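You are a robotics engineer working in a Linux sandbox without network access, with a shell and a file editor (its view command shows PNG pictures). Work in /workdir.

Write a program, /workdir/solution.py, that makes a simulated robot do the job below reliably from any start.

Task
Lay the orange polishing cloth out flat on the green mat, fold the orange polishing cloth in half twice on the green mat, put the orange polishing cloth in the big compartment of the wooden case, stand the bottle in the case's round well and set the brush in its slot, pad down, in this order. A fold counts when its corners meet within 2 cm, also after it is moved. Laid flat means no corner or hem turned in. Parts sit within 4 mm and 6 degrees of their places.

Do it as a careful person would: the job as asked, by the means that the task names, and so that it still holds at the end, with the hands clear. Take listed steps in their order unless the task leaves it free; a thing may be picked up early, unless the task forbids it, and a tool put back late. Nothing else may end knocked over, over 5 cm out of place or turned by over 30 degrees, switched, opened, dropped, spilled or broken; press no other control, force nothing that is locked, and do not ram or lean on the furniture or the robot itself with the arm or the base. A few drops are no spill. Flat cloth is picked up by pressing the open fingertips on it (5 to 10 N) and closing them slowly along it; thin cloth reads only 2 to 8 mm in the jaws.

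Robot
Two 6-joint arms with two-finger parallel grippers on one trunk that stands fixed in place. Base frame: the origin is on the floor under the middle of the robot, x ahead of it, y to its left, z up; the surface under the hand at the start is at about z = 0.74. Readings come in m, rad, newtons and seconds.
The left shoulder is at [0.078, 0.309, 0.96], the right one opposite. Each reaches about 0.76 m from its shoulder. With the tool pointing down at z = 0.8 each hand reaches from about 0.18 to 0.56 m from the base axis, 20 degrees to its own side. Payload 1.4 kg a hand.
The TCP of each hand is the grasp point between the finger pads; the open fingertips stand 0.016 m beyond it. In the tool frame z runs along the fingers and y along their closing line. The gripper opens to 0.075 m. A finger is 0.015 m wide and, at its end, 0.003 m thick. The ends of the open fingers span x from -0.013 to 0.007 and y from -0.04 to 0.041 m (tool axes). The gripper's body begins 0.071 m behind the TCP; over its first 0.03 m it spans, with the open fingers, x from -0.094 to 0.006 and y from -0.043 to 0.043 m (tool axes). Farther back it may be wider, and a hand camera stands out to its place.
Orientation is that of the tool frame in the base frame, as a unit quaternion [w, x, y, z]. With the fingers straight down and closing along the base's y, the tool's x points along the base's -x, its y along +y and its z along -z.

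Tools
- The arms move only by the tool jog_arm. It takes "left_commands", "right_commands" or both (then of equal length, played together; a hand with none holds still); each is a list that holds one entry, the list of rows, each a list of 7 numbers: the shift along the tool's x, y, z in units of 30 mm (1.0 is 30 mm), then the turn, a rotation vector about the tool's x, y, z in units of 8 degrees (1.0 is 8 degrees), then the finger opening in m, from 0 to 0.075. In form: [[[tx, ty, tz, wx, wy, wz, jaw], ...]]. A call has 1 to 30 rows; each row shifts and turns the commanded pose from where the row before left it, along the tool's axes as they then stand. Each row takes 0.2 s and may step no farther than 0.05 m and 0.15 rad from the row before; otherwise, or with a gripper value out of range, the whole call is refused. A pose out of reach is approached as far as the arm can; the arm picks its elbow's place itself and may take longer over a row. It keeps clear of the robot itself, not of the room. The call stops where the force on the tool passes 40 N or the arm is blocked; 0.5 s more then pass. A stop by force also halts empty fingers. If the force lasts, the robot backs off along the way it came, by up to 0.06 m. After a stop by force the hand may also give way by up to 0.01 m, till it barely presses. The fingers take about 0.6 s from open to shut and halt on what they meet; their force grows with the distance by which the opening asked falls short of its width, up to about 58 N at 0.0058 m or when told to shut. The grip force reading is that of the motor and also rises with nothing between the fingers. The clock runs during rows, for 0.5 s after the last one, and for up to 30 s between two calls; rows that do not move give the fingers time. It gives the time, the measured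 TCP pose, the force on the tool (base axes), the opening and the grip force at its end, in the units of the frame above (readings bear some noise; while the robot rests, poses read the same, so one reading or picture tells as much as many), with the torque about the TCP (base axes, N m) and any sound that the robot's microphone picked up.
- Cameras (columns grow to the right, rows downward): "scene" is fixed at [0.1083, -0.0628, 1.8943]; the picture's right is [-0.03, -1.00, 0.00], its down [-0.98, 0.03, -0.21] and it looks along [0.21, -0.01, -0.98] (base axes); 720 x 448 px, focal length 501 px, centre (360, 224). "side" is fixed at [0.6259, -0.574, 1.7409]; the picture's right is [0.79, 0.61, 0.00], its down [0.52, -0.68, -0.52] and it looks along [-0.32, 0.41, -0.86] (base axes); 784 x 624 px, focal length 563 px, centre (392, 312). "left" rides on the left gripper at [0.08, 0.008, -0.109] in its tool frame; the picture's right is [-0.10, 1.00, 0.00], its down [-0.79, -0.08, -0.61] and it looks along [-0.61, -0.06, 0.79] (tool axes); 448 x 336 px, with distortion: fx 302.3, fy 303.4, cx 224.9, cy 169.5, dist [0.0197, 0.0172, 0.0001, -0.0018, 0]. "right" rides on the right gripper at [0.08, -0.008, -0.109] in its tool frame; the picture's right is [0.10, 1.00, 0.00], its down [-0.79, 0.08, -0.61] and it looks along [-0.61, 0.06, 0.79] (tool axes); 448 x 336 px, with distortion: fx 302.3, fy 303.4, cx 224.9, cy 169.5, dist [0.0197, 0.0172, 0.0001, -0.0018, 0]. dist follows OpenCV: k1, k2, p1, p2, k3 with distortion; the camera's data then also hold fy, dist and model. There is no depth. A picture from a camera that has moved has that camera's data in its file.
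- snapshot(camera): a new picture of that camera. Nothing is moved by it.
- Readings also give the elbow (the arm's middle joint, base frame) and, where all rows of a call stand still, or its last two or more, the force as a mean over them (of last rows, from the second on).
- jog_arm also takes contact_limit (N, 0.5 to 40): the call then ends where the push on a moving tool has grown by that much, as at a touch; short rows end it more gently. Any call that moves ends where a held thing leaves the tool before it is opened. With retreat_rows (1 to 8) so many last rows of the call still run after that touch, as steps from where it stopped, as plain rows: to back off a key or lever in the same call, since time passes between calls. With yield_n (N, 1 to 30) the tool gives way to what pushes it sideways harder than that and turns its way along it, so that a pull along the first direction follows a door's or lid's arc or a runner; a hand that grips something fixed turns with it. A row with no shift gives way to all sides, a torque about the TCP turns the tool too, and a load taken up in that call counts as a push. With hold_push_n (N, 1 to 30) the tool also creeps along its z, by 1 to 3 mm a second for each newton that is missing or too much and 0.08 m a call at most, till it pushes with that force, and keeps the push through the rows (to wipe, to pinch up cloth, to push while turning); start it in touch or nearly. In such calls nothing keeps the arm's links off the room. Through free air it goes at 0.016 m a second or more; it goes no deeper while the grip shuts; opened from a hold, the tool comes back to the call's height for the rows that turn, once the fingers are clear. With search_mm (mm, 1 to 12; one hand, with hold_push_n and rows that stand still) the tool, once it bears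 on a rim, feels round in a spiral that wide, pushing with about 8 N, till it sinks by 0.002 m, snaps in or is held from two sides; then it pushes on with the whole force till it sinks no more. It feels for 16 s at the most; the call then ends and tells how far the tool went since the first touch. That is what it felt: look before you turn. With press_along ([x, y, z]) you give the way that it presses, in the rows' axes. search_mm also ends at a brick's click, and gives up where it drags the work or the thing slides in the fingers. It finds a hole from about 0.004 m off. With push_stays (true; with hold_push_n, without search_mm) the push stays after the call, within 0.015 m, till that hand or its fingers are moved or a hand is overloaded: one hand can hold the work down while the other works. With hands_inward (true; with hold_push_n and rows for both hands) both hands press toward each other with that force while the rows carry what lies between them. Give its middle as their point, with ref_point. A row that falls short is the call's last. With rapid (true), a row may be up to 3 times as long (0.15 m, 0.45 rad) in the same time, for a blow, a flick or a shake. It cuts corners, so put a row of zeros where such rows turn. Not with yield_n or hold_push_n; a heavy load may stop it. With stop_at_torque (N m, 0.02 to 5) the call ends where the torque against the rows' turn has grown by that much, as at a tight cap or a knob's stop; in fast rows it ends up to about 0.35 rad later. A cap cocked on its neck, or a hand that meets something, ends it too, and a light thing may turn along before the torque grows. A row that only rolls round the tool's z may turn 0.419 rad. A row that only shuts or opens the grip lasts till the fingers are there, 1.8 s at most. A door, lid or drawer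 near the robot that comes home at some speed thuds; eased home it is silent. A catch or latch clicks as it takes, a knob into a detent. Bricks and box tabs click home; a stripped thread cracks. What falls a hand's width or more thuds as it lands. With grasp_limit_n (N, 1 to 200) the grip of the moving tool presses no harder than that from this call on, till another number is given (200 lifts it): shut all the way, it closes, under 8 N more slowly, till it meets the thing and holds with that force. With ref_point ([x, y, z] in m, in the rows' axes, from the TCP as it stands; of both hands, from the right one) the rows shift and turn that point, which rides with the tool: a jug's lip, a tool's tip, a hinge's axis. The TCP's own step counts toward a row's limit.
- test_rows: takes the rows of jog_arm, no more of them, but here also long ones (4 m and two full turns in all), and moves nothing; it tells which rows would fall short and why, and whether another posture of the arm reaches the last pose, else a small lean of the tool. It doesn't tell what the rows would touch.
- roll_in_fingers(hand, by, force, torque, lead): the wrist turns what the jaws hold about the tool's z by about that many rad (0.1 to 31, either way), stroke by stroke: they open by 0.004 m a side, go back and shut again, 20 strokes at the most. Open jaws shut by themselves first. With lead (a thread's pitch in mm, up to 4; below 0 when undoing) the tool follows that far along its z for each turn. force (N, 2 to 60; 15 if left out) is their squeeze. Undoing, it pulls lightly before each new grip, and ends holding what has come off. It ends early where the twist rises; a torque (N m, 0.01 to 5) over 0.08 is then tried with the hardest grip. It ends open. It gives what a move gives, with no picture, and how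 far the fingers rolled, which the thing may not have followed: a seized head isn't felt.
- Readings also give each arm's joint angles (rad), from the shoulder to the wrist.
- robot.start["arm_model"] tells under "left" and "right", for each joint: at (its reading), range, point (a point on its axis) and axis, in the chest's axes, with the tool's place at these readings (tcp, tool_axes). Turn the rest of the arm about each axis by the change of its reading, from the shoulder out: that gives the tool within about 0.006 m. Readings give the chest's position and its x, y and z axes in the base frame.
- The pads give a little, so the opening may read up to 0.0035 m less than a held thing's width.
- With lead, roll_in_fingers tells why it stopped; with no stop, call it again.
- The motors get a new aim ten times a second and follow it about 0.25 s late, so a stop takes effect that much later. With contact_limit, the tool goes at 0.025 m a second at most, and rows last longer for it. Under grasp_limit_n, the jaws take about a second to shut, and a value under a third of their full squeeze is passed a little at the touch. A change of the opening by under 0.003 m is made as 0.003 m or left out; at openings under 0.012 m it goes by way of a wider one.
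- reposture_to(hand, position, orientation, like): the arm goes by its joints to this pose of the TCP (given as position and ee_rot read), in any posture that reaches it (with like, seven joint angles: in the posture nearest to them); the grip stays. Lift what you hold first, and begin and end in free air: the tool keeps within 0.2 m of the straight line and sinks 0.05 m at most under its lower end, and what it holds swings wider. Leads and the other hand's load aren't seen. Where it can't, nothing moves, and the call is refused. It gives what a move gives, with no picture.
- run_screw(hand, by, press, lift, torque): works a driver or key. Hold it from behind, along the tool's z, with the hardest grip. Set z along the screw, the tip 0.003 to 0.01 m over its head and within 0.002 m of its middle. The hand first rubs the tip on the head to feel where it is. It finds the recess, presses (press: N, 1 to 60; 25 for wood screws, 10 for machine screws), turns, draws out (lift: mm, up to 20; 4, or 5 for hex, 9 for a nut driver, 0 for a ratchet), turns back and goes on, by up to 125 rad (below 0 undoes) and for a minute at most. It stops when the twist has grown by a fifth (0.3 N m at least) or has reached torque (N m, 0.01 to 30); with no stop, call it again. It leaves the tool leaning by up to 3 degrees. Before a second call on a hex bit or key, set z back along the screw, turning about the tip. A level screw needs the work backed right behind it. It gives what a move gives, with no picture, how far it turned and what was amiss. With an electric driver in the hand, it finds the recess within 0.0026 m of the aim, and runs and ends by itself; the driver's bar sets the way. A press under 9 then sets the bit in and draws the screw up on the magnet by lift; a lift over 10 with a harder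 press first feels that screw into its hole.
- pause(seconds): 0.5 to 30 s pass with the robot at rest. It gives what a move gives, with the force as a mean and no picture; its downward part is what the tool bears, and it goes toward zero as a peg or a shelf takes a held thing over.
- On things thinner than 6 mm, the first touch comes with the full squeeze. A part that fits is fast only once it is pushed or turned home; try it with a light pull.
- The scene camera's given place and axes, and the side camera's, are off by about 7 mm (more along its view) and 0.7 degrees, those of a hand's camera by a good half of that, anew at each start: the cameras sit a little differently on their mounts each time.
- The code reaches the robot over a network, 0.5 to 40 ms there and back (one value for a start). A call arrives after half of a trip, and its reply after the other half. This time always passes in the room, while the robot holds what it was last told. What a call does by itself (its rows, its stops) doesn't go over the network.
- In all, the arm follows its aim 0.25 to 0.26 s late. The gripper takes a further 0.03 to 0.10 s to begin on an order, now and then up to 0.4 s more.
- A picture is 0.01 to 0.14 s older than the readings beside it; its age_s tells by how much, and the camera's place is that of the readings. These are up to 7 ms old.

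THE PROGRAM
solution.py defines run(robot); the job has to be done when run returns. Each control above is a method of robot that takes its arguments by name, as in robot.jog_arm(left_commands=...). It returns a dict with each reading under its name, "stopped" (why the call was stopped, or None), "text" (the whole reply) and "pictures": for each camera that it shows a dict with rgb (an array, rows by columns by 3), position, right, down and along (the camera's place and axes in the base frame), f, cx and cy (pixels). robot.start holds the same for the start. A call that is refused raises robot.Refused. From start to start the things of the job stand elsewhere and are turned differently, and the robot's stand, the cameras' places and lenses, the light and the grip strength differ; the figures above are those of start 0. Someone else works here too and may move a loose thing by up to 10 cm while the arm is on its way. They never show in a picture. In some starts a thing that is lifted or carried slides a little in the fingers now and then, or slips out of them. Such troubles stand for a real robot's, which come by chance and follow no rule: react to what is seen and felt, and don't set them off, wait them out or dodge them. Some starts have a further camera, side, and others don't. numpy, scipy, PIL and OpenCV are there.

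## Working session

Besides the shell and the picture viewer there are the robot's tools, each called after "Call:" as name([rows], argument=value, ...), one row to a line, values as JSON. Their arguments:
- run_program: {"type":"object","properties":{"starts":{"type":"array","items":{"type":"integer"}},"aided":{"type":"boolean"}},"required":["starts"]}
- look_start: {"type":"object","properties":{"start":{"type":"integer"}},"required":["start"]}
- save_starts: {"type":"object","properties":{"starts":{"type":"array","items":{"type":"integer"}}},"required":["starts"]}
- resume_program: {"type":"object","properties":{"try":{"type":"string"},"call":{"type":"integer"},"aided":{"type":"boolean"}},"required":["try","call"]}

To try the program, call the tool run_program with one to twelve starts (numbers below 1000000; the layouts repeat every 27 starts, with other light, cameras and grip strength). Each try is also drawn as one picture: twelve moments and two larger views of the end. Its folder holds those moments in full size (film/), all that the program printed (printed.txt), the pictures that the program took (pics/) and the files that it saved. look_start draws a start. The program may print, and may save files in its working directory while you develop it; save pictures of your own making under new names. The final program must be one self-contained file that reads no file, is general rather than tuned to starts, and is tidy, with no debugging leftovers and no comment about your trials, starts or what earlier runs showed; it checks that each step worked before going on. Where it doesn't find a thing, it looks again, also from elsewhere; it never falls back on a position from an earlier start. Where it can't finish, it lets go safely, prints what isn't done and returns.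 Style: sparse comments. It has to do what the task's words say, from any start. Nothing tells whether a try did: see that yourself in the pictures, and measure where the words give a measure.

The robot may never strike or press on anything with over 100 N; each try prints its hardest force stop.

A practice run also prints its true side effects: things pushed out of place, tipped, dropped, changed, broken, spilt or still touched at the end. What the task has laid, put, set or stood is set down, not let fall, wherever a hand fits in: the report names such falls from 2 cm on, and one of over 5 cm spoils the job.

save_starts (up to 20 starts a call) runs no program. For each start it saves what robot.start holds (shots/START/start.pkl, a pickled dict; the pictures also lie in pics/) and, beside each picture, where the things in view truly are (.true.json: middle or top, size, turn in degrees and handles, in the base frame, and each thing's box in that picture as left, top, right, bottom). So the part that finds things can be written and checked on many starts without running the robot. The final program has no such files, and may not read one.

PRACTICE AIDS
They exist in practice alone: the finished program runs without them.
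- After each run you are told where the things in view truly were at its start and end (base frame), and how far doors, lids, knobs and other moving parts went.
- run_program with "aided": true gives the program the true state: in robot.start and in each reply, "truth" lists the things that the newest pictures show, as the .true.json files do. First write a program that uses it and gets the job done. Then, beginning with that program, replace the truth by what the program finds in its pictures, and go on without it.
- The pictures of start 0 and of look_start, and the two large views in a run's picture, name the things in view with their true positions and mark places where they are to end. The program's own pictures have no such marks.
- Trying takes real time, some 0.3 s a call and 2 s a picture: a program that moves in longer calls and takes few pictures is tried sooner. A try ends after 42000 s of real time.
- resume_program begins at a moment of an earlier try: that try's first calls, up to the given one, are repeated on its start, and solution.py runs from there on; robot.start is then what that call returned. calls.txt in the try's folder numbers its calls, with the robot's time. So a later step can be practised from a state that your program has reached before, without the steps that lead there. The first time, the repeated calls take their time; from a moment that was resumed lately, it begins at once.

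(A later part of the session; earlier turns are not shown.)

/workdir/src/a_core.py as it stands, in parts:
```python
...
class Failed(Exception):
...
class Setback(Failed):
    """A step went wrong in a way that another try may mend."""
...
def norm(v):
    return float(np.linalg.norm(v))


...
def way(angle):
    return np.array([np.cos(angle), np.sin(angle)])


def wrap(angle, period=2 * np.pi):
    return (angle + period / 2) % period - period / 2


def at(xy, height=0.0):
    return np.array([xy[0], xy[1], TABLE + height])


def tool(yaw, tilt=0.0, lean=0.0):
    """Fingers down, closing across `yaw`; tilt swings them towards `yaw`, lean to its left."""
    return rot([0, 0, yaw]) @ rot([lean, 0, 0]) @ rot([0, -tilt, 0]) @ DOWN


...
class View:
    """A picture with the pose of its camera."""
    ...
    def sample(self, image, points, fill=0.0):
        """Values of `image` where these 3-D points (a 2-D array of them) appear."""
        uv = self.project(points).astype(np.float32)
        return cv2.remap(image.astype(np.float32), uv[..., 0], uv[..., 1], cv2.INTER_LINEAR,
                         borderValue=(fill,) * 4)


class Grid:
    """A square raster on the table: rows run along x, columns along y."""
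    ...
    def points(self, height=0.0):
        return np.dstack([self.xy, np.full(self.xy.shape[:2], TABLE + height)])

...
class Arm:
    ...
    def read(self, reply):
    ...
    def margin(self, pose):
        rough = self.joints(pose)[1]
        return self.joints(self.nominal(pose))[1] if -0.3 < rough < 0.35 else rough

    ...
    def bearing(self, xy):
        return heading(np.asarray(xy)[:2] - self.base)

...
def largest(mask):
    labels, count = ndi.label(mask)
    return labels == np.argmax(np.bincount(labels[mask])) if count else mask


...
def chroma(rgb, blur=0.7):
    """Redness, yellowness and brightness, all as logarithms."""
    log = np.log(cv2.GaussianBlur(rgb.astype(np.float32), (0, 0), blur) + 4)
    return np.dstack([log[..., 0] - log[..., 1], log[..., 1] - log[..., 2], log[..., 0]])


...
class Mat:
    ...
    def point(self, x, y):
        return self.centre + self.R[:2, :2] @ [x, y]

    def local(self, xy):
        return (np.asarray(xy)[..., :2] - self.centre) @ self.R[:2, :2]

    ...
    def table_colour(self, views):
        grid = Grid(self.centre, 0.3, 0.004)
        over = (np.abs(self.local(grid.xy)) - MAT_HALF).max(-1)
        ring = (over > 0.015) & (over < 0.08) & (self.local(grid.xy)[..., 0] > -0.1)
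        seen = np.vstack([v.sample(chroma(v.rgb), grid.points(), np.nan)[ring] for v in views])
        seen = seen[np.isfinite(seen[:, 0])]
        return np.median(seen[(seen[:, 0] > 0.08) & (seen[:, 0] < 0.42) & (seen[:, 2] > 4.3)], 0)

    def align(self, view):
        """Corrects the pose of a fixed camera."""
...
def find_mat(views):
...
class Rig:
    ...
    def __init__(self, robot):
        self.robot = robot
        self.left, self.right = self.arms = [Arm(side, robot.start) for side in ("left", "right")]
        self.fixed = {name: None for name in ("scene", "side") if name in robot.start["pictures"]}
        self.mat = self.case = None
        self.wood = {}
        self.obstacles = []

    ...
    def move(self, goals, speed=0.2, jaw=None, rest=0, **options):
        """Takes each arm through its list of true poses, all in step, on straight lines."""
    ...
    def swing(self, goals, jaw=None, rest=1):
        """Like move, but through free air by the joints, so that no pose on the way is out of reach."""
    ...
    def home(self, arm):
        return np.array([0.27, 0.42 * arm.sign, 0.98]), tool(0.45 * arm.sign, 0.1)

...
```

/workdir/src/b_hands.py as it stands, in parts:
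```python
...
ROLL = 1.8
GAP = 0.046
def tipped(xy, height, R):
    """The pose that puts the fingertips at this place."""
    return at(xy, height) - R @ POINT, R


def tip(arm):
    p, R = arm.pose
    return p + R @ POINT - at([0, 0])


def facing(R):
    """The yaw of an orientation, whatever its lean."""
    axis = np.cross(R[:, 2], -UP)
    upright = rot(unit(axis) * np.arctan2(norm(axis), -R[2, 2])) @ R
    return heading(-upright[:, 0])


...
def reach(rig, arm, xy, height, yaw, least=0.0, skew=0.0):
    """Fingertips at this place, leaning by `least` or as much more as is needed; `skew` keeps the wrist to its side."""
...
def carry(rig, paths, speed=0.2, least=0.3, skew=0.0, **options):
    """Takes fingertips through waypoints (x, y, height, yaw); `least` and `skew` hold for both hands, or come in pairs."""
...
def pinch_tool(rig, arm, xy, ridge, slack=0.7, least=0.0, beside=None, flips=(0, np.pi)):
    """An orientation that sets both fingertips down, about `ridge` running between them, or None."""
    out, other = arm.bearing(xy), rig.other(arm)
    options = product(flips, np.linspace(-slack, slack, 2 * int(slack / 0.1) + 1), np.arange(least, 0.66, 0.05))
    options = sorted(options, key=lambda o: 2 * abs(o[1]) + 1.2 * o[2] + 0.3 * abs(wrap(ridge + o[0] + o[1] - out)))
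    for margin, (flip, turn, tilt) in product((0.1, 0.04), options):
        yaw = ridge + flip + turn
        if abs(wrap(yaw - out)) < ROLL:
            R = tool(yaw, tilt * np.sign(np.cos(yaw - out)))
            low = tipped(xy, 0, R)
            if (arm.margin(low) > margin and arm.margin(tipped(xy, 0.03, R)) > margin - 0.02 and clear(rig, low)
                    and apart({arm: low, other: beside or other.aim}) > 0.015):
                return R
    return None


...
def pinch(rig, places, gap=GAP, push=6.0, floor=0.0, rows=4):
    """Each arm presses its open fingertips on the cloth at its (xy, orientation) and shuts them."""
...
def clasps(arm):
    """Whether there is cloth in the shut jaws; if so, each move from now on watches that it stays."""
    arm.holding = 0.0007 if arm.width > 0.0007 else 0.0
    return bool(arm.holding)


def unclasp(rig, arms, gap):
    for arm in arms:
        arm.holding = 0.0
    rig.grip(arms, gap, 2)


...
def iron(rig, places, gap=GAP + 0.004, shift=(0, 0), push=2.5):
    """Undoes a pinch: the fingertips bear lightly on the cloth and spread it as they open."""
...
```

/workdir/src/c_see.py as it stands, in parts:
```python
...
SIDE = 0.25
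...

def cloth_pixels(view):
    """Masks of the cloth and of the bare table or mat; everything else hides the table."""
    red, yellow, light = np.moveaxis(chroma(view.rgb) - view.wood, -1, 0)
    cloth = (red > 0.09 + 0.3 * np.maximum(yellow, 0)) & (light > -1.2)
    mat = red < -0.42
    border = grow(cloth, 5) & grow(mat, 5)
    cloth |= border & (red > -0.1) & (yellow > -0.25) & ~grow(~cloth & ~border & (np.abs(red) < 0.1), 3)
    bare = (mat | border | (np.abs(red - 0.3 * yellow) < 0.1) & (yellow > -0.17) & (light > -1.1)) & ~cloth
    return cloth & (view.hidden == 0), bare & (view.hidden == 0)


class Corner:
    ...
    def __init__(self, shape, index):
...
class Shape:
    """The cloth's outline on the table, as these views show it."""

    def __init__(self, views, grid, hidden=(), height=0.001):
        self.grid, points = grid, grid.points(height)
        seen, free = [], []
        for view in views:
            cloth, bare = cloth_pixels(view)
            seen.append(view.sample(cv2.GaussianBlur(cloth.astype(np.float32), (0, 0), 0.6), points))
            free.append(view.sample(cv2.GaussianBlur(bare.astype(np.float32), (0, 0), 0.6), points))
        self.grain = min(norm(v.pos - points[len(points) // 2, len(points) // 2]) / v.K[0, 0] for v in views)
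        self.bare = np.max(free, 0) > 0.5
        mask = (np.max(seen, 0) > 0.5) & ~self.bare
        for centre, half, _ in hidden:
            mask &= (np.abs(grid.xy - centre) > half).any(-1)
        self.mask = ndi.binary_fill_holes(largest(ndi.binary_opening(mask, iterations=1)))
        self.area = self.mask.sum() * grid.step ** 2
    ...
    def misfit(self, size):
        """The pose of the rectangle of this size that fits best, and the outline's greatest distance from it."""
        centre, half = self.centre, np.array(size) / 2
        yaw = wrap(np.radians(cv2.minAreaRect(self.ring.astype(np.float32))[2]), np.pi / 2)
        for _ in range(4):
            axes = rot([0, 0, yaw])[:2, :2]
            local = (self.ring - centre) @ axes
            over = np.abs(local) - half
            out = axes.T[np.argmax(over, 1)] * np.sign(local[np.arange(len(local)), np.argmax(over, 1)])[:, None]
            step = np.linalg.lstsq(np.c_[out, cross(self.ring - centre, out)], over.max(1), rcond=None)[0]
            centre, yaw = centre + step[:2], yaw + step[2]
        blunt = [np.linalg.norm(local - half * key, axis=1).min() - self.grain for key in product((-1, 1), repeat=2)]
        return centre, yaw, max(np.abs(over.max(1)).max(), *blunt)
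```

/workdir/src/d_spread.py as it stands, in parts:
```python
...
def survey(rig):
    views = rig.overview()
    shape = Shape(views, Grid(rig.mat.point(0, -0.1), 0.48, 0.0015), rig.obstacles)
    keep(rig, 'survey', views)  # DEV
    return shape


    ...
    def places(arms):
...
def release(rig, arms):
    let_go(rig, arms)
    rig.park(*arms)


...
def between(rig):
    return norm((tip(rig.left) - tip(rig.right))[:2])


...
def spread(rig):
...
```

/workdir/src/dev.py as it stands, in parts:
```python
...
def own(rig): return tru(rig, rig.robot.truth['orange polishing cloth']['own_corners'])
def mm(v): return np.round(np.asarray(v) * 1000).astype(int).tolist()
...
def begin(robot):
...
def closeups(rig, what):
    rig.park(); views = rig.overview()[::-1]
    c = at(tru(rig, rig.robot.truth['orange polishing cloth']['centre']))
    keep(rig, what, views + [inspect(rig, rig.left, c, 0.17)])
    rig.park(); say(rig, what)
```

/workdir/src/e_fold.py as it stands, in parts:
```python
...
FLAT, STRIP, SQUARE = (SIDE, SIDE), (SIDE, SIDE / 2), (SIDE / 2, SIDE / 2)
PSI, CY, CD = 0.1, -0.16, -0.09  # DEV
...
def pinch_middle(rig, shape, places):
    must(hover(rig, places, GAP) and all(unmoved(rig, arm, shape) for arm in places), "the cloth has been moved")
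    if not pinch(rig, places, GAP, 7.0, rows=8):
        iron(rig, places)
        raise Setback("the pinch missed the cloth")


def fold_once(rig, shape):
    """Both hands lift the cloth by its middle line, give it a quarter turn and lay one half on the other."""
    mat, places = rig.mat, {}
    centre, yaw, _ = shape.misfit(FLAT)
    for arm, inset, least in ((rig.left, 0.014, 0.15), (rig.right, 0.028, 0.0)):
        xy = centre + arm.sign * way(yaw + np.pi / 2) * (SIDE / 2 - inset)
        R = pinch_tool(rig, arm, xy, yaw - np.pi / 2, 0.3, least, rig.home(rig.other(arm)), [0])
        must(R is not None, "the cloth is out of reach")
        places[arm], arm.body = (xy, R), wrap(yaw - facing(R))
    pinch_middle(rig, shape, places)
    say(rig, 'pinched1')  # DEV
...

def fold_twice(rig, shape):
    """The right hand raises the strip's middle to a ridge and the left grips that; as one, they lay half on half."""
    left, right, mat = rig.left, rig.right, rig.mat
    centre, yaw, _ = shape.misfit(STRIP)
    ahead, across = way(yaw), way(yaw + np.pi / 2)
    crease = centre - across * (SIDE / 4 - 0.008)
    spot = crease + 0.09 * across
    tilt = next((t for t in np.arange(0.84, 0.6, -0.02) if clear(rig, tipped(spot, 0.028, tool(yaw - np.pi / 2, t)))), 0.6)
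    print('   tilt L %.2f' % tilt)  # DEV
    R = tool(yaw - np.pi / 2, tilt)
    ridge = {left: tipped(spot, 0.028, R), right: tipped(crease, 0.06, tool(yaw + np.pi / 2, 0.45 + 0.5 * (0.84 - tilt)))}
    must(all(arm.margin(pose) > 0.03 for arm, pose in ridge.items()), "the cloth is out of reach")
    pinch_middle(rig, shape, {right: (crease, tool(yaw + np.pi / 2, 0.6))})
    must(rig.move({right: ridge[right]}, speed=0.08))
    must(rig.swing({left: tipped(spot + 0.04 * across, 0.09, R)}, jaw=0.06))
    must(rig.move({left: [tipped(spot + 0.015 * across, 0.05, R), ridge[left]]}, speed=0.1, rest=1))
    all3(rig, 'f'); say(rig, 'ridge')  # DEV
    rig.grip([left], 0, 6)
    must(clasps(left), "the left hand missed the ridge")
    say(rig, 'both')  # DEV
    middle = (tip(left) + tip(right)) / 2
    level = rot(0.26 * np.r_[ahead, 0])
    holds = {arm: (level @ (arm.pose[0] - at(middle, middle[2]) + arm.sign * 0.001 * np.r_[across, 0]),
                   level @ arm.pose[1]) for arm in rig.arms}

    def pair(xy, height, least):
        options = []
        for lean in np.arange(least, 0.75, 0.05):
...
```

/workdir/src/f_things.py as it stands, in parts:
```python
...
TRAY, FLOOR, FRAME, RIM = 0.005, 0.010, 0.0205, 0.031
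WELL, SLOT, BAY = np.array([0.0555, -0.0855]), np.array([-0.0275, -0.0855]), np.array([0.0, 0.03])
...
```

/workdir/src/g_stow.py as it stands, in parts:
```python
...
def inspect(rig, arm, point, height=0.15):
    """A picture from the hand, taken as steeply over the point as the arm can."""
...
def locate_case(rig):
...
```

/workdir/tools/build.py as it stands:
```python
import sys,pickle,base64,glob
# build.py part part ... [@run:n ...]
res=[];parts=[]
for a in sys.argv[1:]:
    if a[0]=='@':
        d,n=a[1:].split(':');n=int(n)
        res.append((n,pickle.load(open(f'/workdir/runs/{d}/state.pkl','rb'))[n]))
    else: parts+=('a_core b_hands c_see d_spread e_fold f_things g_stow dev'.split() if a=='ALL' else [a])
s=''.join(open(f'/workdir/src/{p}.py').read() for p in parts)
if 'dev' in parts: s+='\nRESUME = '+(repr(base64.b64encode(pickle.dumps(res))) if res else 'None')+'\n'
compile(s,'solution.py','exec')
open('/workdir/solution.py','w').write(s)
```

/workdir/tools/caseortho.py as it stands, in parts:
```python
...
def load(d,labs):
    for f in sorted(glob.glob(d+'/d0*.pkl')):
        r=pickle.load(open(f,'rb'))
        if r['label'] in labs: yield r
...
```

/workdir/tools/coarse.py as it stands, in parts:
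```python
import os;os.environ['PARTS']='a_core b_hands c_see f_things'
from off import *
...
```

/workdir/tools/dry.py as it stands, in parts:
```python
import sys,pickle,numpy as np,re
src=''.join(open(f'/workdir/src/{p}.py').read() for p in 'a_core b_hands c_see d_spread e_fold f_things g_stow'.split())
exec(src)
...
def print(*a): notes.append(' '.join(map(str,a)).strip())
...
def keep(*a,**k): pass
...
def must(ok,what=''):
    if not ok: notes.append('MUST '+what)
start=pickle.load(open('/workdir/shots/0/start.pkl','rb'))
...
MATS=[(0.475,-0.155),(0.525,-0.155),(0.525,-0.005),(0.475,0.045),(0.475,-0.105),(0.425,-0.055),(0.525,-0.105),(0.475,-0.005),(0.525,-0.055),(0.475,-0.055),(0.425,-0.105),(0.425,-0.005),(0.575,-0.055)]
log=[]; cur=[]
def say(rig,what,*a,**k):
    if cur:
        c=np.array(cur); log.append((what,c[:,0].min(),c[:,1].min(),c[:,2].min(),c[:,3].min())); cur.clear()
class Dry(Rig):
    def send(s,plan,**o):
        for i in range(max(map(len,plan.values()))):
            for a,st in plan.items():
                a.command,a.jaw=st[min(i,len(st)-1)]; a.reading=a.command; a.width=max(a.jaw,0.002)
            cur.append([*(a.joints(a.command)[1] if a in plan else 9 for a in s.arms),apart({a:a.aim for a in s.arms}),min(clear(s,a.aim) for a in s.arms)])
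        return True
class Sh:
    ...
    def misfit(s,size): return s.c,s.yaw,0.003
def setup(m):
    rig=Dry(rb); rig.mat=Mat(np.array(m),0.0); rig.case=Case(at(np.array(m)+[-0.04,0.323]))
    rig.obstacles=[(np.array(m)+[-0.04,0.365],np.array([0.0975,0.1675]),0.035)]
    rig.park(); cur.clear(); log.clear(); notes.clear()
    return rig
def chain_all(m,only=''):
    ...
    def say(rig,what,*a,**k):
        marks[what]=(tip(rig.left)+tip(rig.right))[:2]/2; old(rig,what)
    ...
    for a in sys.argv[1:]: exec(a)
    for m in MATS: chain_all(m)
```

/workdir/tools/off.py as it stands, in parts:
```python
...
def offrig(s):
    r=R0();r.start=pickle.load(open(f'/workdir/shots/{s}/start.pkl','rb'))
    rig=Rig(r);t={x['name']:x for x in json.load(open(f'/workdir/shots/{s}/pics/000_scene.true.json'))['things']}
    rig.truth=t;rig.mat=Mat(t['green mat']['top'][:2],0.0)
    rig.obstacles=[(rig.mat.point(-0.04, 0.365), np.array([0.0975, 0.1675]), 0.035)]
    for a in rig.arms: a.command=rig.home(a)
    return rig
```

```bash
cd /workdir && python3 - <<'E'
import re
p='/workdir/tools/dry.py'; s=open(p).read()
s=s.replace("c=np.array(cur); log.append(","c=np.array(cur); full[what]=c; log.append(").replace("log=[]; cur=[]","log=[]; cur=[]; full={}")
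s=s.replace("    for m in MATS: chain_all(m)","    for m in MATS:\n        try: chain_all(m)\n        except TypeError: builtins.print(m,'FAIL',notes)")
open(p,'w').write(s)
E
cat > /tmp/d1.py <<'E'
exec(open('/workdir/tools/dry.py').read().split("if __name__")[0])
for PSI in (0,0.1):
  for m in ((0.525,-0.005),(0.525,-0.055),(0.475,-0.155)):
    chain_all(m); builtins.print(np.round(full['hang1'][:,2]*1000).astype(int).tolist(), np.round(full['down1'][:,2]*1000).astype(int).tolist(), full['ridge'][:,3].astype(int).tolist())
rig=setup((0.575,-0.055))
for dx in (-0.008,-0.02):
  for arm, inset, least in ((rig.left, 0.014, 0.15), (rig.right, 0.028, 0.0)):
    xy=rig.mat.point(dx,0.035)+arm.sign*way(np.pi/2)*(SIDE/2-inset)
    builtins.print(arm.side,[(round(y,1),[round(arm.margin(tipped(xy,0,tool(-np.pi/2+y,t*np.sign(np.cos(-np.pi/2+y-arm.bearing(xy)))))),2) for t in (0.3,0.45,0.6)]) for y in (-0.3,0,0.3)])
E
python3 /tmp/d1.py
```

```text
(0.525, -0.005) strip [-12. -90.]; tilt L 0.84; sq [-17. -90.]; tilt pack 0.00
       hang1 L0.22 R0.12 a-15 | ridge L0.32 R0.26 a44 X
[5, -2, -12, -13, -13, -15, -16, -14, -13, -6, 3, 6, 7, 9, 11, 12, 15, 17, 20, 23, 27, 33, 40, 47, 52, 59, 55, 44, 44, 44, 44, 44] [46, 48, 53, 52, 51, 51, 50, 49, 49, 49, 48, 48, 47, 47] [1, 1, 1, 1, 1, 1, 1, 1, 1, 1, 1, 1, 1, 1, 1, 1, 1, 1, 1, 1, 1, 1, 0, 0, 0, 0, 0, 0, 0, 0, 0, 0, 1, 1, 1, 1, 1, 1, 1, 1, 1, 1, 1, 1, 1, 1, 1, 1, 1, 1, 1, 1, 1, 1, 1, 1, 1, 1, 1, 1, 1]
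(0.525, -0.055) strip [-12. -90.]; tilt L 0.84; sq [-17. -90.]; tilt pack 0.10
       hang1 L0.19 R0.12 a-12 | ridge L0.27 R0.30 a44 X | shut L0.09 R0.99 a220
[5, -2, -11, -11, -12, -13, -13, -12, -10, -3, 6, 9, 10, 11, 13, 15, 17, 20, 25, 27, 29, 35, 39, 46, 50, 56, 54, 51, 51, 51, 51, 51] [52, 52, 51, 46, 44, 43, 43, 43, 43, 45, 46, 45, 45, 45] [1, 1, 1, 1, 1, 1, 1, 1, 1, 1, 1, 1, 1, 1, 1, 1, 1, 1, 1, 1, 1, 1, 1, 0, 0, 0, 0, 0, 0, 0, 0, 0, 1, 1, 1, 1, 1, 1, 1, 1, 1, 1, 1, 1, 1, 1, 1, 1, 1, 1, 1, 1, 1, 1, 1, 1, 1, 1, 1, 1, 1]
(0.475, -0.155) strip [-21. -60.]; tilt L 0.64; sq [-37. -60.]; tilt pack 0.10
       pinched1 L0.08 R0.33 a5 | hang1 L0.13 R0.12 a-6 | ridge L0.25 R0.33 a31 X | down2 L0.16 R0.49 a33 X | free2 L0.31 R0.31 a33 X
[1, -3, -7, -4, -1, 2, 6, 10, 12, 14, 18, 21, 25, 28, 32, 35, 36, 35, 35, 35, 34, 34, 35, 35, 37, 38, 40, 40, 40, 40, 40] [39, 38, 38, 37, 36, 36, 36, 36, 36, 37, 36, 38, 37, 37] [1, 1, 1, 1, 1, 1, 1, 1, 1, 1, 1, 1, 1, 1, 1, 1, 1, 1, 1, 1, 1, 1, 1, 1, 0, 0, 0, 0, 0, 0, 0, 0, 0, 1, 1, 1, 1, 1, 1, 1, 1, 1, 1, 1, 1, 1, 1, 1, 1, 1, 1, 1, 1, 1, 1, 1, 1, 1, 1, 1, 1]
(0.525, -0.005) strip [ -2. -78.]; tilt L 0.84; sq [-10. -76.]; tilt pack 0.00
       hang1 L0.22 R0.12 a-15 | ridge L0.36 R0.23 a44 X
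[5, -2, -12, -13, -13, -15, -16, -14, -13, -6, 4, 7, 8, 11, 13, 14, 17, 20, 23, 26, 31, 37, 42, 46, 51, 56, 58, 54, 41, 41, 41, 41, 41] [44, 46, 48, 48, 45, 43, 42, 40, 40, 40, 40, 42, 42, 42] [1, 1, 1, 1, 1, 1, 1, 1, 1, 1, 1, 1, 1, 1, 1, 1, 1, 1, 1, 1, 1, 1, 1, 0, 0, 0, 0, 0, 0, 0, 0, 0, 0, 1, 1, 1, 1, 1, 1, 1, 1, 1, 1, 1, 1, 1, 1, 1, 1, 1, 1, 1, 1, 1, 1, 1, 1, 1, 1, 1, 1]
(0.525, -0.055) strip [ -2. -78.]; tilt L 0.84; sq [-10. -76.]; tilt pack 0.20
       hang1 L0.19 R0.12 a-12 | ridge L0.34 R0.28 a44 X
[5, -2, -11, -11, -12, -13, -13, -12, -10, -2, 7, 9, 11, 13, 15, 17, 19, 23, 28, 32, 35, 39, 43, 50, 53, 56, 52, 49, 49, 49, 49, 49] [48, 47, 44, 41, 38, 37, 36, 35, 35, 37, 37, 39, 39, 39] [1, 1, 1, 1, 1, 1, 1, 1, 1, 1, 1, 1, 1, 1, 1, 1, 1, 1, 1, 1, 1, 1, 1, 1, 0, 0, 0, 0, 0, 0, 0, 0, 0, 1, 1, 1, 1, 1, 1, 1, 1, 1, 1, 1, 1, 1, 1, 1, 1, 1, 1, 1, 1, 1, 1, 1, 1, 1, 1, 1, 1]
(0.475, -0.155) strip [-19. -47.]; tilt L 0.64; sq [-30. -62.]; tilt pack 0.15
       pinched1 L0.08 R0.33 a5 | hang1 L0.13 R0.13 a-6 | ridge L0.31 R0.32 a31 X | down2 L0.13 R0.41 a33 X | free2 L0.31 R0.31 a33 X
[1, -3, -7, -4, -1, 2, 6, 10, 12, 14, 19, 22, 26, 29, 34, 37, 38, 38, 37, 37, 37, 38, 37, 37, 39, 38, 39, 39, 39, 39, 39] [38, 37, 36, 35, 34, 34, 34, 34, 33, 34, 34, 35, 35, 35] [1, 1, 1, 1, 1, 1, 1, 1, 1, 1, 1, 1, 1, 1, 1, 1, 1, 1, 1, 1, 1, 1, 1, 1, 0, 0, 0, 0, 0, 0, 0, 0, 0, 1, 1, 1, 1, 1, 1, 1, 1, 1, 1, 1, 1, 1, 1, 1, 1, 1, 1, 1, 1, 1, 1, 1, 1, 1, 1, 1, 1]
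left [(-0.3, [np.float64(-1.0), np.float64(-0.93), np.float64(-1.06)]), (0, [np.float64(-0.32), np.float64(0.05), np.float64(0.12)]), (0.3, [np.float64(0.0), np.float64(0.16), np.float64(0.25)])]
right [(-0.3, [np.float64(-0.01), np.float64(0.01), np.float64(0.02)]), (0, [np.float64(0.15), np.float64(0.17), np.float64(0.17)]), (0.3, [np.float64(-0.95), np.float64(-1.49), np.float64(-2.2)])]
left [(-0.3, [np.float64(-0.12), np.float64(-0.06), np.float64(-0.13)]), (0, [np.float64(0.04), np.float64(0.13), np.float64(0.18)]), (0.3, [np.float64(0.09), np.float64(0.21), np.float64(0.29)])]
right [(-0.3, [np.float64(-0.02), np.float64(0.01), np.float64(0.01)]), (0, [np.float64(0.2), np.float64(0.22), np.float64(0.22)]), (0.3, [np.float64(-0.05), np.float64(-0.53), np.float64(-1.23)])]
```

```bash
cd /workdir && python3 - <<'E'
p='/workdir/src/b_hands.py'; s=open(p).read()
s=s.replace('''        yaw = ridge + flip + turn
        if abs(wrap(yaw - out)) < ROLL:
''','''        yaw = ridge + flip + turn
        if abs(wrap(yaw - out)) < ROLL + 0.15 * (len(flips) == 1):
''')
open(p,'w').write(s)
p='/workdir/src/e_fold.py'; s=open(p).read()
a=s.index('    mat, places = rig.mat, {}'); b=s.index('def fold_twice')
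s=s[:a]+'''    mat, places, beside = rig.mat, {}, rig.home(rig.right)
    centre, yaw, _ = shape.misfit(FLAT)
    for arm, inset, least in ((rig.left, 0.014, 0.25), (rig.right, 0.028, 0.0)):
        xy = centre + arm.sign * way(yaw + np.pi / 2) * (SIDE / 2 - inset)
        R = pinch_tool(rig, arm, xy, yaw - np.pi / 2, 0.3, least, beside, [0])
        must(R is not None, "the cloth is out of reach")
        print('   tool %s %.2f %.2f' % (arm.side, facing(R), np.arccos(-R[2, 2])))  # DEV
        places[arm], arm.body, beside = (xy, R), wrap(yaw - facing(R)), tipped(xy, 0, R)
    pinch_middle(rig, shape, places)
    say(rig, 'pinched1')  # DEV
    span, middle = between(rig) + 0.006, (tip(rig.left) + tip(rig.right))[:2] / 2

    def go(path, **options):
        must(rig.move({arm: [reach(rig, arm, xy + arm.sign * span / 2 * way(turn + np.pi / 2), height, turn - arm.body,
                                   least, skew * (turn - yaw)) for xy, height, turn in path]
                       for arm, least, skew in ((rig.left, 0.6, -0.4), (rig.right, 0.2, 0))}, **options))

    crease = mat.point(np.clip(0.48 - mat.centre[0], -0.02, -0.003), np.clip(CY - mat.centre[1], CD, 0.0) + 0.015)
    turn = mat.yaw + np.pi / 2 + PSI
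    go([(middle, 0.06, yaw), (middle, 0.135, yaw)], speed=0.1)
    go([(middle + (crease + 0.18 * way(turn) - middle) * t, 0.135, yaw + (turn - yaw) * t)
        for t in np.linspace(0, 1, 17)[1:]], speed=0.15, rest=4)
    say(rig, 'hang1')  # DEV
    arc = (0.165, 0.105), (0.11, 0.09), (0.06, 0.06), (0.025, 0.03), (0, 0.008)
    go([(crease + s * way(turn), height, turn) for s, height in arc], speed=0.1, rest=1)
    say(rig, 'down1')  # DEV
    unclasp(rig, rig.arms, 0.02)
    go([(crease - s * way(turn), height, turn) for s, height in ((0.035, 0.01), (0.045, 0.07))], speed=0.08)


'''+s[b:]
s=s.replace("0.45 + 0.5 * (0.84 - tilt)","0.45")
open(p,'w').write(s)
E
sed -i 's/min(clear(s,a.aim) for a in s.arms)/min(clear(s,raised(a.aim,0.006+max(0,-(a.aim[0]+a.aim[1]@POINT)[2]+TABLE))) for a in s.arms)/' tools/dry.py
python3 tools/dry.py PSI=0; python3 tools/dry.py PSI=0.1 | tail -2
```

```text
(0.475, -0.155) tool left -1.57 0.25; tool right -1.57 0.00; strip [-21. -60.]; tilt L 0.64; sq [-37. -60.]; tilt pack 0.10
(0.525, -0.155) tool left -1.57 0.45; tool right -1.57 0.00; strip [-12. -60.]; tilt L 0.64; sq [-17. -60.]; tilt pack 0.20
(0.525, -0.005) tool left -1.57 0.25; tool right -1.42 0.00; strip [-12. -90.]; tilt L 0.84; sq [-17. -90.]; tilt pack 0.00
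(0.475, 0.045) tool left -1.57 0.25; tool right -1.42 0.00; strip [-21. -90.]; tilt L 0.84; sq [-37. -90.]; tilt pack 0.00
(0.475, -0.105) tool left -1.57 0.25; tool right -1.57 0.00; strip [ -21. -110.]; tilt L 0.64; sq [ -37. -110.]; tilt pack 0.10
(0.425, -0.055) tool left -1.57 0.25; tool right -1.42 0.00; strip [-21. -90.]; tilt L 0.84; sq [-82. -90.]; tilt pack 0.00
(0.525, -0.105) tool left -1.57 0.30; tool right -1.57 0.00; strip [ -12. -110.]; tilt L 0.64; sq [ -17. -110.]; tilt pack 0.20
(0.475, -0.005) tool left -1.57 0.25; tool right -1.42 0.00; strip [-21. -90.]; tilt L 0.84; sq [-37. -90.]; tilt pack 0.00
(0.525, -0.055) tool left -1.57 0.25; tool right -1.42 0.00; strip [-12. -90.]; tilt L 0.84; sq [-17. -90.]; tilt pack 0.10
       shut L0.09 R0.99 a220
(0.475, -0.055) tool left -1.57 0.25; tool right -1.42 0.00; strip [-21. -90.]; tilt L 0.84; sq [-37. -90.]; tilt pack 0.00
(0.425, -0.105) tool left -1.57 0.25; tool right -1.57 0.00; strip [ -21. -110.]; tilt L 0.64; sq [ -82. -110.]; tilt pack 0.05
       shut L0.09 R0.99 a189
(0.425, -0.005) tool left -1.57 0.25; tool right -1.42 0.00; strip [-21. -90.]; tilt L 0.84; sq [-82. -90.]; tilt pack 0.00
(0.575, -0.055) tool left -1.42 0.45; tool right -1.57 0.15; strip [-12. -90.]; tilt L 0.84; sq [-17. -90.]; tilt pack 0.30
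       pinched1 L0.10 R0.02 a63 | ridge L0.05 R0.10 a44 | both L0.05 R0.99 a44 | hang2 L0.09 R0.19 a44
(0.575, -0.055) tool left -1.42 0.45; tool right -1.57 0.15; strip [ -2. -78.]; tilt L 0.84; sq [-10. -76.]; tilt pack 0.35
       pinched1 L0.10 R0.02 a63 | ridge L0.18 R0.05 a44
```

```bash
cd /workdir && sed -i 's/^PSI, CY, CD = .*/PSI, CY, CD = 0.05, -0.16, -0.09  # DEV/; s/np.clip(0.48 - mat.centre\[0\], -0.02, -0.003)/np.clip(0.48 - mat.centre[0], -0.025, -0.005)/' src/e_fold.py && python3 tools/dry.py | tail -3 && cat > /tmp/c1.py <<'E'
import sys,pickle,numpy as np,json,glob
exec(''.join(open(f'/workdir/src/{p}.py').read() for p in 'a_core b_hands c_see f_things'.split()))
for s in range(0,40,2):
    st=pickle.load(open(f'/workdir/shots/{s}/start.pkl','rb'))
    vs=[View(st['pictures'][n]) for n in ('scene','side') if n in st['pictures']]
    mat=find_mat(vs)
    if mat is None: continue
    out=[]
    for v in vs:
        mat.align(v); v.wood=mat.table_colour([v]); ch=chroma(v.rgb)-v.wood
        cl,_=cloth_pixels(v); g=Grid(mat.centre,0.45,0.002); P=g.points(0.01)
        m=v.sample(cl,P)>0.5; C=v.sample(ch,P); loc=mat.local(g.xy)
        big=ndi.binary_erosion(largest(m&(loc[...,1]<0.19)),iterations=3)
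        case=m&(np.abs(loc-[-0.04,0.323])<[0.1,0.13]).all(-1)
        f=lambda k:np.percentile(C[k],[3,50,97],axis=0).T.round(2).tolist() if k.sum()>5 else None
        out.append('cloth %s rim(%d) %s'%(f(big),case.sum(),f(case)))
    print(s,' \n   '.join(out).replace(', ',' '))
E
python3 /tmp/c1.py
```

```text
(0.425, -0.005) tool left -1.57 0.25; tool right -1.42 0.00; strip [-22. -84.]; tilt L 0.84; sq [-78. -83.]; tilt pack 0.00
(0.575, -0.055) tool left -1.42 0.45; tool right -1.57 0.15; strip [ -2. -84.]; tilt L 0.84; sq [-13. -83.]; tilt pack 0.35
       pinched1 L0.10 R0.02 a63
0 cloth [[0.16 0.35 0.42] [-0.08 0.22 0.41] [-0.39 -0.01 0.13]] rim(182) [[0.05 0.13 0.18] [-0.22 -0.09 -0.03] [-1.3 -0.94 -0.53]] 
   cloth [[0.25 0.37 0.45] [0.02 0.37 0.5] [-0.38 -0.07 0.09]] rim(602) [[0.08 0.14 0.23] [-0.14 -0.08 0.07] [-1.19 -0.82 -0.49]]
2 cloth [[0.27 0.4 0.46] [0.06 0.43 0.52] [-0.35 -0.03 0.11]] rim(252) [[0.08 0.14 0.24] [-0.16 -0.09 0.0] [-1.24 -0.9 -0.51]] 
   cloth [[0.19 0.33 0.48] [-0.05 0.2 0.44] [-0.32 0.01 0.17]] rim(122) [[0.09 0.14 0.26] [-0.21 -0.12 -0.0] [-1.3 -0.92 -0.78]]
4 cloth [[0.22 0.35 0.41] [-0.04 0.29 0.4] [-0.31 0.04 0.19]] rim(30) [[0.07 0.09 0.17] [-0.16 -0.15 -0.06] [-1.17 -1.08 -0.72]] 
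   cloth [[0.2 0.35 0.46] [-0.03 0.24 0.49] [-0.43 0.03 0.18]] rim(255) [[0.08 0.13 0.27] [-0.18 -0.11 0.06] [-1.24 -0.94 -0.63]]
6 cloth [[0.2 0.33 0.44] [-0.04 0.25 0.44] [-0.3 -0.01 0.09]] rim(78) [[0.07 0.11 0.14] [-0.17 -0.12 -0.07] [-1.2 -0.94 -0.77]] 
   cloth [[0.17 0.36 0.5] [-0.09 0.31 0.54] [-0.72 -0.07 0.15]] rim(1228) [[0.09 0.16 0.3] [-0.14 -0.04 0.17] [-1.18 -0.98 -0.48]]
8 cloth [[0.2 0.33 0.41] [-0.02 0.27 0.4] [-0.23 0.01 0.1]] rim(0) None 
   cloth [[0.15 0.32 0.53] [-0.11 0.2 0.56] [-0.46 0.01 0.12]] rim(517) [[0.08 0.16 0.29] [-0.21 -0.07 0.03] [-1.21 -1.08 -0.52]]
10 cloth [[0.23 0.35 0.45] [-0.03 0.2 0.41] [-0.43 -0.02 0.14]] rim(0) None 
   cloth [[0.22 0.39 0.54] [-0.03 0.37 0.55] [-0.6 -0.05 0.18]] rim(912) [[0.09 0.15 0.3] [-0.16 -0.08 0.1] [-1.2 -1.05 -0.53]]
12 cloth [[0.22 0.37 0.44] [-0.02 0.28 0.44] [-0.22 0.01 0.14]] rim(124) [[0.08 0.14 0.22] [-0.17 -0.11 -0.01] [-1.25 -0.99 -0.71]] 
   cloth [[0.15 0.36 0.51] [-0.13 0.21 0.48] [-0.39 -0.02 0.18]] rim(206) [[0.08 0.16 0.3] [-0.21 -0.12 0.06] [-1.24 -1.06 -0.51]]
14 cloth [[0.26 0.39 0.46] [0.05 0.41 0.5] [-0.41 0.02 0.15]] rim(335) [[0.07 0.13 0.21] [-0.17 -0.1 -0.04] [-1.22 -0.86 -0.53]] 
   cloth [[0.16 0.29 0.47] [-0.12 0.05 0.39] [-0.6 0.04 0.18]] rim(150) [[0.07 0.13 0.3] [-0.24 -0.16 0.11] [-1.36 -0.99 -0.55]]
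16 cloth [[0.28 0.38 0.46] [0.03 0.32 0.49] [-0.39 -0.12 0.01]] rim(94) [[0.07 0.1 0.13] [-0.17 -0.14 -0.1] [-1.2 -0.91 -0.68]] 
   cloth [[0.18 0.36 0.5] [-0.11 0.24 0.53] [-0.65 -0.04 0.12]] rim(896) [[0.09 0.15 0.33] [-0.19 -0.08 0.19] [-1.19 -0.98 -0.44]]
18 cloth [[0.2 0.36 0.43] [0.02 0.26 0.41] [-0.3 -0.06 0.09]] rim(0) None 
   cloth [[0.21 0.36 0.44] [-0.05 0.33 0.5] [-0.45 -0.07 0.08]] rim(494) [[0.07 0.12 0.27] [-0.16 -0.09 0.12] [-1.21 -0.84 -0.48]]
20 cloth [[0.22 0.36 0.4] [0.08 0.33 0.47] [-0.27 -0.02 0.07]] rim(0) None 
   cloth [[0.27 0.38 0.48] [0.06 0.41 0.58] [-0.58 0.03 0.14]] rim(925) [[0.09 0.16 0.26] [-0.18 -0.04 0.1] [-1.2 -0.85 -0.37]]
22 cloth [[0.29 0.4 0.47] [0.1 0.41 0.5] [-0.35 0.01 0.1]] rim(141) [[0.07 0.15 0.21] [-0.18 -0.08 -0.0] [-1.25 -0.93 -0.4]] 
   cloth [[0.21 0.36 0.45] [-0.07 0.26 0.49] [-0.38 0.03 0.13]] rim(552) [[0.07 0.13 0.23] [-0.16 -0.03 0.09] [-1.21 -1.06 -0.53]]
24 cloth [[0.27 0.38 0.44] [0.05 0.34 0.44] [-0.23 0.0 0.12]] rim(0) None 
   cloth [[0.19 0.39 0.51] [-0.08 0.34 0.59] [-0.73 -0.02 0.18]] rim(801) [[0.09 0.15 0.26] [-0.17 -0.02 0.08] [-1.2 -0.91 -0.38]]
26 cloth [[0.26 0.38 0.5] [0.02 0.32 0.47] [-0.64 -0.06 0.12]] rim(330) [[0.07 0.16 0.29] [-0.17 -0.08 0.12] [-1.24 -0.86 -0.5]] 
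   cloth [[0.18 0.39 0.52] [-0.08 0.31 0.59] [-0.79 -0.09 0.11]] rim(716) [[0.1 0.19 0.24] [-0.15 -0.02 0.08] [-1.2 -1.09 -0.34]]
28 cloth [[0.25 0.37 0.44] [0.02 0.34 0.48] [-0.22 0.07 0.16]] rim(24) [[0.07 0.09 0.12] [-0.18 -0.13 -0.1] [-1.28 -1.13 -0.77]] 
   cloth [[0.24 0.39 0.52] [-0.01 0.42 0.65] [-0.59 0.0 0.15]] rim(864) [[0.09 0.14 0.28] [-0.16 -0.05 0.14] [-1.21 -0.9 -0.42]]
30 cloth [[0.25 0.37 0.46] [0.03 0.35 0.51] [-0.39 -0.07 0.12]] rim(258) [[0.08 0.14 0.26] [-0.17 -0.09 0.06] [-1.23 -0.88 -0.66]] 
   cloth [[0.22 0.37 0.46] [-0.02 0.36 0.56] [-0.37 -0.04 0.14]] rim(691) [[0.09 0.14 0.28] [-0.17 -0.07 0.11] [-1.21 -0.85 -0.5]]
32 cloth [[0.2 0.34 0.44] [-0.1 0.18 0.39] [-0.76 -0.13 0.05]] rim(159) [[0.08 0.14 0.26] [-0.17 -0.09 0.07] [-1.22 -1.04 -0.66]] 
   cloth [[0.21 0.37 0.52] [-0.09 0.31 0.59] [-0.54 -0.09 0.1]] rim(653) [[0.09 0.17 0.27] [-0.16 -0.04 0.1] [-1.2 -0.89 -0.43]]
34 cloth [[0.22 0.38 0.46] [-0.05 0.36 0.5] [-0.31 0.04 0.18]] rim(196) [[0.06 0.12 0.25] [-0.18 -0.11 0.04] [-1.23 -0.94 -0.63]] 
   cloth [[0.18 0.37 0.5] [-0.07 0.26 0.55] [-0.56 -0.04 0.15]] rim(312) [[0.08 0.16 0.26] [-0.18 -0.08 0.03] [-1.23 -1.11 -0.53]]
36 cloth [[0.22 0.37 0.46] [0.0 0.38 0.49] [-0.34 0.03 0.13]] rim(366) [[0.08 0.15 0.26] [-0.17 -0.07 0.04] [-1.21 -0.92 -0.56]] 
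   cloth [[0.2 0.36 0.43] [-0.07 0.35 0.44] [-0.38 0.02 0.12]] rim(360) [[0.08 0.14 0.28] [-0.15 -0.06 0.11] [-1.24 -0.88 -0.48]]
38 cloth [[0.28 0.35 0.4] [0.11 0.26 0.4] [-0.02 0.14 0.18]] rim(84) [[0.05 0.1 0.19] [-0.24 -0.17 -0.08] [-1.25 -1.12 -0.79]] 
   cloth [[0.21 0.36 0.38] [-0.05 0.38 0.43] [0.03 0.13 0.18]] rim(338) [[0.06 0.13 0.2] [-0.17 0.01 0.07] [-1.22 -1.08 -0.74]]
```

```bash
cd /workdir && python3 - <<'E'
p='/workdir/src/c_see.py'; s=open(p).read()
s=s.replace('def cloth_pixels(view):','def cloth_pixels(view, dimmest=-1.2):').replace('& (light > -1.2)\n    mat = red','& (light > dimmest)\n    mat = red')
s=s.replace('def __init__(self, views, grid, hidden=(), height=0.001):','def __init__(self, views, grid, hidden=(), height=0.001, dimmest=-1.2):').replace('cloth, bare = cloth_pixels(view)\n','cloth, bare = cloth_pixels(view, dimmest)\n')
s=s.replace('''        return centre, yaw, max(np.abs(over.max(1)).max(), *blunt)
''','''        return centre, yaw, max(np.abs(over.max(1)).max(), *blunt)

    def fits(self, size, within):
        return self.area > 0.7 * size[0] * size[1] and self.misfit(size)[2] < within
''')
open(p,'w').write(s)
p='/workdir/src/e_fold.py'; s=open(p).read()
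s=s.replace('''    must(clasps(left), "the left hand missed the ridge")
''','''    if not clasps(left):
        release(rig, [left])
        iron(rig, {right: (crease, tool(yaw + np.pi / 2, 0.6))})
        raise Setback("the left hand missed the ridge")
''')
s+='''

def on_case(rig):
    """The cloth in or on the case, whose wood is of its hue but darker."""
    view = inspect(rig, rig.left, at(rig.case.point(BAY), FLOOR), 0.22)
    keep(rig, 'bay', [view])  # DEV
    return Shape([view], Grid(rig.case.point((0, 0)), 0.24, 0.001), height=FLOOR + 0.004, dimmest=-0.55)


def is_packed(rig):
    locate_case(rig)
    shape = on_case(rig)
    if shape.area > 0.001: print('   bay', mm(shape.misfit(SQUARE)[2]), mm(np.ptp(shape.ring, axis=0)), mm(np.abs([rig.case.local(xy) - BAY for xy in shape.ring]).max(0)))  # DEV
    return shape.fits(SQUARE, 0.014) and max(np.abs(rig.case.local(xy) - BAY).max() for xy in shape.ring) < 0.083


def fetch(rig):
    """Takes hold of the cloth if it lies in the case or on top of it."""
    arm = rig.left
    for _ in range(3):
        locate_case(rig)
        on_table = survey(rig).area
        shape = on_case(rig)
        local = np.abs((shape.grid.xy - rig.case.point(BAY)) @ rig.case.R[:2, :2]).max(-1)
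        depth = ndi.distance_transform_edt(shape.mask) * shape.grid.step
        in_bay = depth * (local < 0.045)
        if in_bay.max() > 0.02:
            depth, floor = in_bay, FLOOR
        elif on_table < 0.003 and depth.max() > 0.015:
            floor = RIM
        else:
            return
        xy = shape.grid.xy.reshape(-1, 2)[np.argmax(depth)]
        R = reach(rig, arm, xy, floor, arm.bearing(xy), 0.1)[1]
        rig.swing({arm: tipped(xy, 0.09, R)}, jaw=GAP)
        if pinch(rig, {arm: (xy, R)}, GAP, 6.0, floor + 0.003, 6):
            arm.body = 0.0
            carry(rig, {arm: [[*xy, 0.28, facing(R)]]})
            return
        release(rig, [arm])


def advance(rig, step, shape, size):
    """Tries the step, and again if the cloth is left as it was; returns the outline that comes of it."""
    for _ in range(3):
        try:
            step(rig, shape)
            done = True
        except Setback as setback:
            print('  setback', step.__name__, setback)  # DEV
            must(not any(arm.holding for arm in rig.arms), setback)
            done = False
        release(rig, rig.arms)
        shape = survey(rig)
        say(rig, step.__name__ + ' %s' % (mm([shape.misfit(z)[2] for z in (FLAT, STRIP, SQUARE)]) if shape.area > 0.001 else None))  # DEV
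        if shape.area > 0.001: print('   extents', mm(cv2.minAreaRect(shape.ring.astype(np.float32))[1]), 'yaw %.2f' % shape.misfit(size)[1])  # DEV
        if done or not shape.fits(size, 0.007 if size == FLAT else 0.012):
            break
    return shape


def fold_and_pack(rig):
    for _ in range(10):
        try:
            shape = advance(rig, fold_once, spread(rig), FLAT)
            must(shape.fits(STRIP, 0.011), "the first fold is askew")
            shape = advance(rig, fold_twice, shape, STRIP)
            must(shape.fits(SQUARE, 0.011), "the second fold is askew")
            advance(rig, pack, shape, SQUARE)
            if is_packed(rig):
                return
        except Setback as setback:
            print('Spreading the cloth anew:', setback)
        if not any(arm.holding for arm in rig.arms):
            fetch(rig)
    raise Failed("the cloth would not stay folded")
'''
open(p,'w').write(s)
E
cat > src/exp40.py <<'E'
def spreadof(rig):
    c = own(rig); return mm(np.linalg.norm(c[:, None] - c, axis=2).max())
def main(robot):
    global LIMIT
    LIMIT = 3000
    rig = begin(robot)
    locate_case(rig)
    shape = advance(rig, fold_once, survey(rig), FLAT)
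    c = own(rig); print('   PAIRS', mm(np.sort(np.linalg.norm(c[:, None] - c, axis=2), axis=1)[:, 1]))
    must(shape.fits(STRIP, 0.015))
    shape = advance(rig, fold_twice, shape, STRIP)
    closeups(rig, 'TWICE'); print('   SPREAD', spreadof(rig))
    must(shape.fits(SQUARE, 0.02))
    advance(rig, pack, shape, SQUARE)
    print('   PACKED', is_packed(rig), spreadof(rig))
    say(rig, 'end')
E
python3 tools/build.py ALL exp40 @036_start8:144 @038_start17:113 @038_start0:97 @038_start11:135 @038_start14:158; ls runs | tail -5; cat tools/both.sh; grep -n "obstacles" src/exp2*.py src/exp1[5-9].py | head; grep -c . runs/038_start0/calls.txt
```

```text
056_start17
057_start17
058_start17
059_start17
060_start17
#!/bin/bash
# both.sh labels closeLabel [rows]: log, hand pictures and the close-up of the newest run
cd /workdir; d=$(ls -d runs/* | tail -1); echo $d; cut -c1-170 $d/log.txt
CROP=0 python3 tools/raw.py $d $1 6 260; cp view/t.png view/u.png; python3 tools/cl.py $2 300 $d
python3 -c "
import cv2,numpy as np
a,b=cv2.imread('view/u.png'),cv2.imread('view/t.png');b=np.pad(b,((0,0),(0,max(0,a.shape[1]-b.shape[1])),(0,0)))[:,:a.shape[1]];cv2.imwrite('view/t.png',np.vstack([a,b]))"
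158
```

Call:
resume_program(try="038_start0", call=97, aided=true)

```text
start 0: the program ran to its end; ended at 333 s after 92 calls; force stops 0; side effects: none; picture: runs/061_start0/film.png
truly, at the start (base frame, m): orange polishing cloth middle [0.447, -0.444, 0.756], its own corners [[0.411, -0.342, 0.741], [0.452, -0.416, 0.741], [0.53, -0.51, 0.741], [0.487, -0.414, 0.741]], 26% lying open; green mat top [0.475, -0.155, 0.74], turned -90.0 degrees; big compartment of the wooden case top [0.435, 0.198, 0.75], turned -90.0 degrees; cleaner bottle middle [0.5, 0.435, 0.789], turned -43.0 degrees; record brush middle [0.399, 0.332, 0.76], turned -81.0 degrees; cleaning job tray middle [0.435, 0.21, 0.747], turned -90.0 degrees; wooden case middle [0.435, 0.168, 0.758], turned -90.0 degrees
truly, at the end (base frame, m): orange polishing cloth middle [0.462, -0.123, 0.744], its own corners [[0.339, -0.07, 0.741], [0.592, -0.075, 0.741], [0.582, -0.071, 0.752], [0.337, -0.093, 0.746]], 48% lying open; green mat top [0.475, -0.155, 0.74], turned -90.0 degrees; big compartment of the wooden case top [0.435, 0.198, 0.75], turned -90.0 degrees; cleaner bottle middle [0.5, 0.435, 0.789], turned -43.0 degrees; record brush middle [0.399, 0.332, 0.76], turned -81.0 degrees; cleaning job tray middle [0.435, 0.21, 0.747], turned -90.0 degrees; wooden case middle [0.435, 0.168, 0.758], turned -90.0 degrees
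truly, parts that move: channel one fader slides from 0 (shut) to 70 (open) mm: 0 at the start, 0 to 0 on the way, 0 at the end; channel two fader slides from 0 (shut) to 70 (open) mm: 8 at the start, 8 to 8 on the way, 8 at the end; channel three fader slides from 0 (shut) to 70 (open) mm: 4 at the start, 4 to 4 on the way, 4 at the end; channel four fader slides from 0 (shut) to 70 (open) mm: 0 at the start, 0 to 0 on the way, 0 at the end; channel five fader slides from 0 (shut) to 70 (open) mm: 8 at the start, 8 to 8 on the way, 8 at the end
```

```bash
cd /workdir && ls runs | tail -2 && tools/both.sh f TWICE
```

```text
060_start17
061_start0
runs/061_start0
   tool left -1.57 0.25
   tool right -1.57 0.00
   unmoved left 24
   unmoved right 0
[110 176s] pinched1 open 0.82 top 25 [[-106,172,6],[-117,-82,1],[100,-80,12],[82,167,4]] w [19, 19]
[112 184s] hang1 open 0.12 top 160 [[-128,175,19],[125,179,34],[113,201,38],[-129,209,51]] w [19, 19]
[113 187s] down1 open 0.47 top 32 [[-132,111,1],[124,131,1],[109,131,13],[-133,86,5]] w [19, 19]
[120 198s] fold_once [69, 6, 70] open 0.51 top 16 [[-130,113,1],[125,130,1],[111,130,12],[-133,87,5]] w [258, 251]
   extents [261, 131] yaw 0.12
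   PAIRS [26, 18, 18, 26]
   tilt L 0.64
   unmoved right 65
   ! stopped 125 stopped in row 7 (right hand): the held thing left the tool; the commanded pose is now the measured one
[133 218s] ridge open 0.44 top 60 [[-126,64,1],[120,83,1],[109,86,12],[-124,38,5]] w [600, 19]
  setback fold_twice the left hand missed the ridge
[145 247s] fold_twice [94, 12, 67] open 0.49 top 20 [[-133,84,1],[122,98,1],[112,102,11],[-134,61,6]] w [251, 247]
   extents [257, 136] yaw 0.06
   tilt L 0.64
   unmoved right 63
  setback fold_twice the pinch missed the cloth
[159 273s] fold_twice [89, 8, 68] open 0.50 top 17 [[-134,91,1],[121,99,1],[110,101,12],[-137,68,6]] w [251, 255]
   extents [256, 131] yaw 0.03
   tilt L 0.64
   unmoved right 81
[171 296s] ridge open 0.44 top 63 [[-129,75,1],[112,75,1],[101,78,12],[-130,52,6]] w [600, 27]
  setback fold_twice the left hand missed the ridge
[183 325s] fold_twice [93, 17, 64] open 0.48 top 27 [[-136,85,1],[117,80,1],[107,84,12],[-138,62,6]] w [251, 247]
   extents [141, 251] yaw -0.02
[189 334s] TWICE open 0.48 top 27 [[-136,85,1],[117,80,1],[107,84,12],[-138,62,6]] w [251, 247]
   SPREAD 256
EXC <run_path>.Setback: a move was cut short []
```

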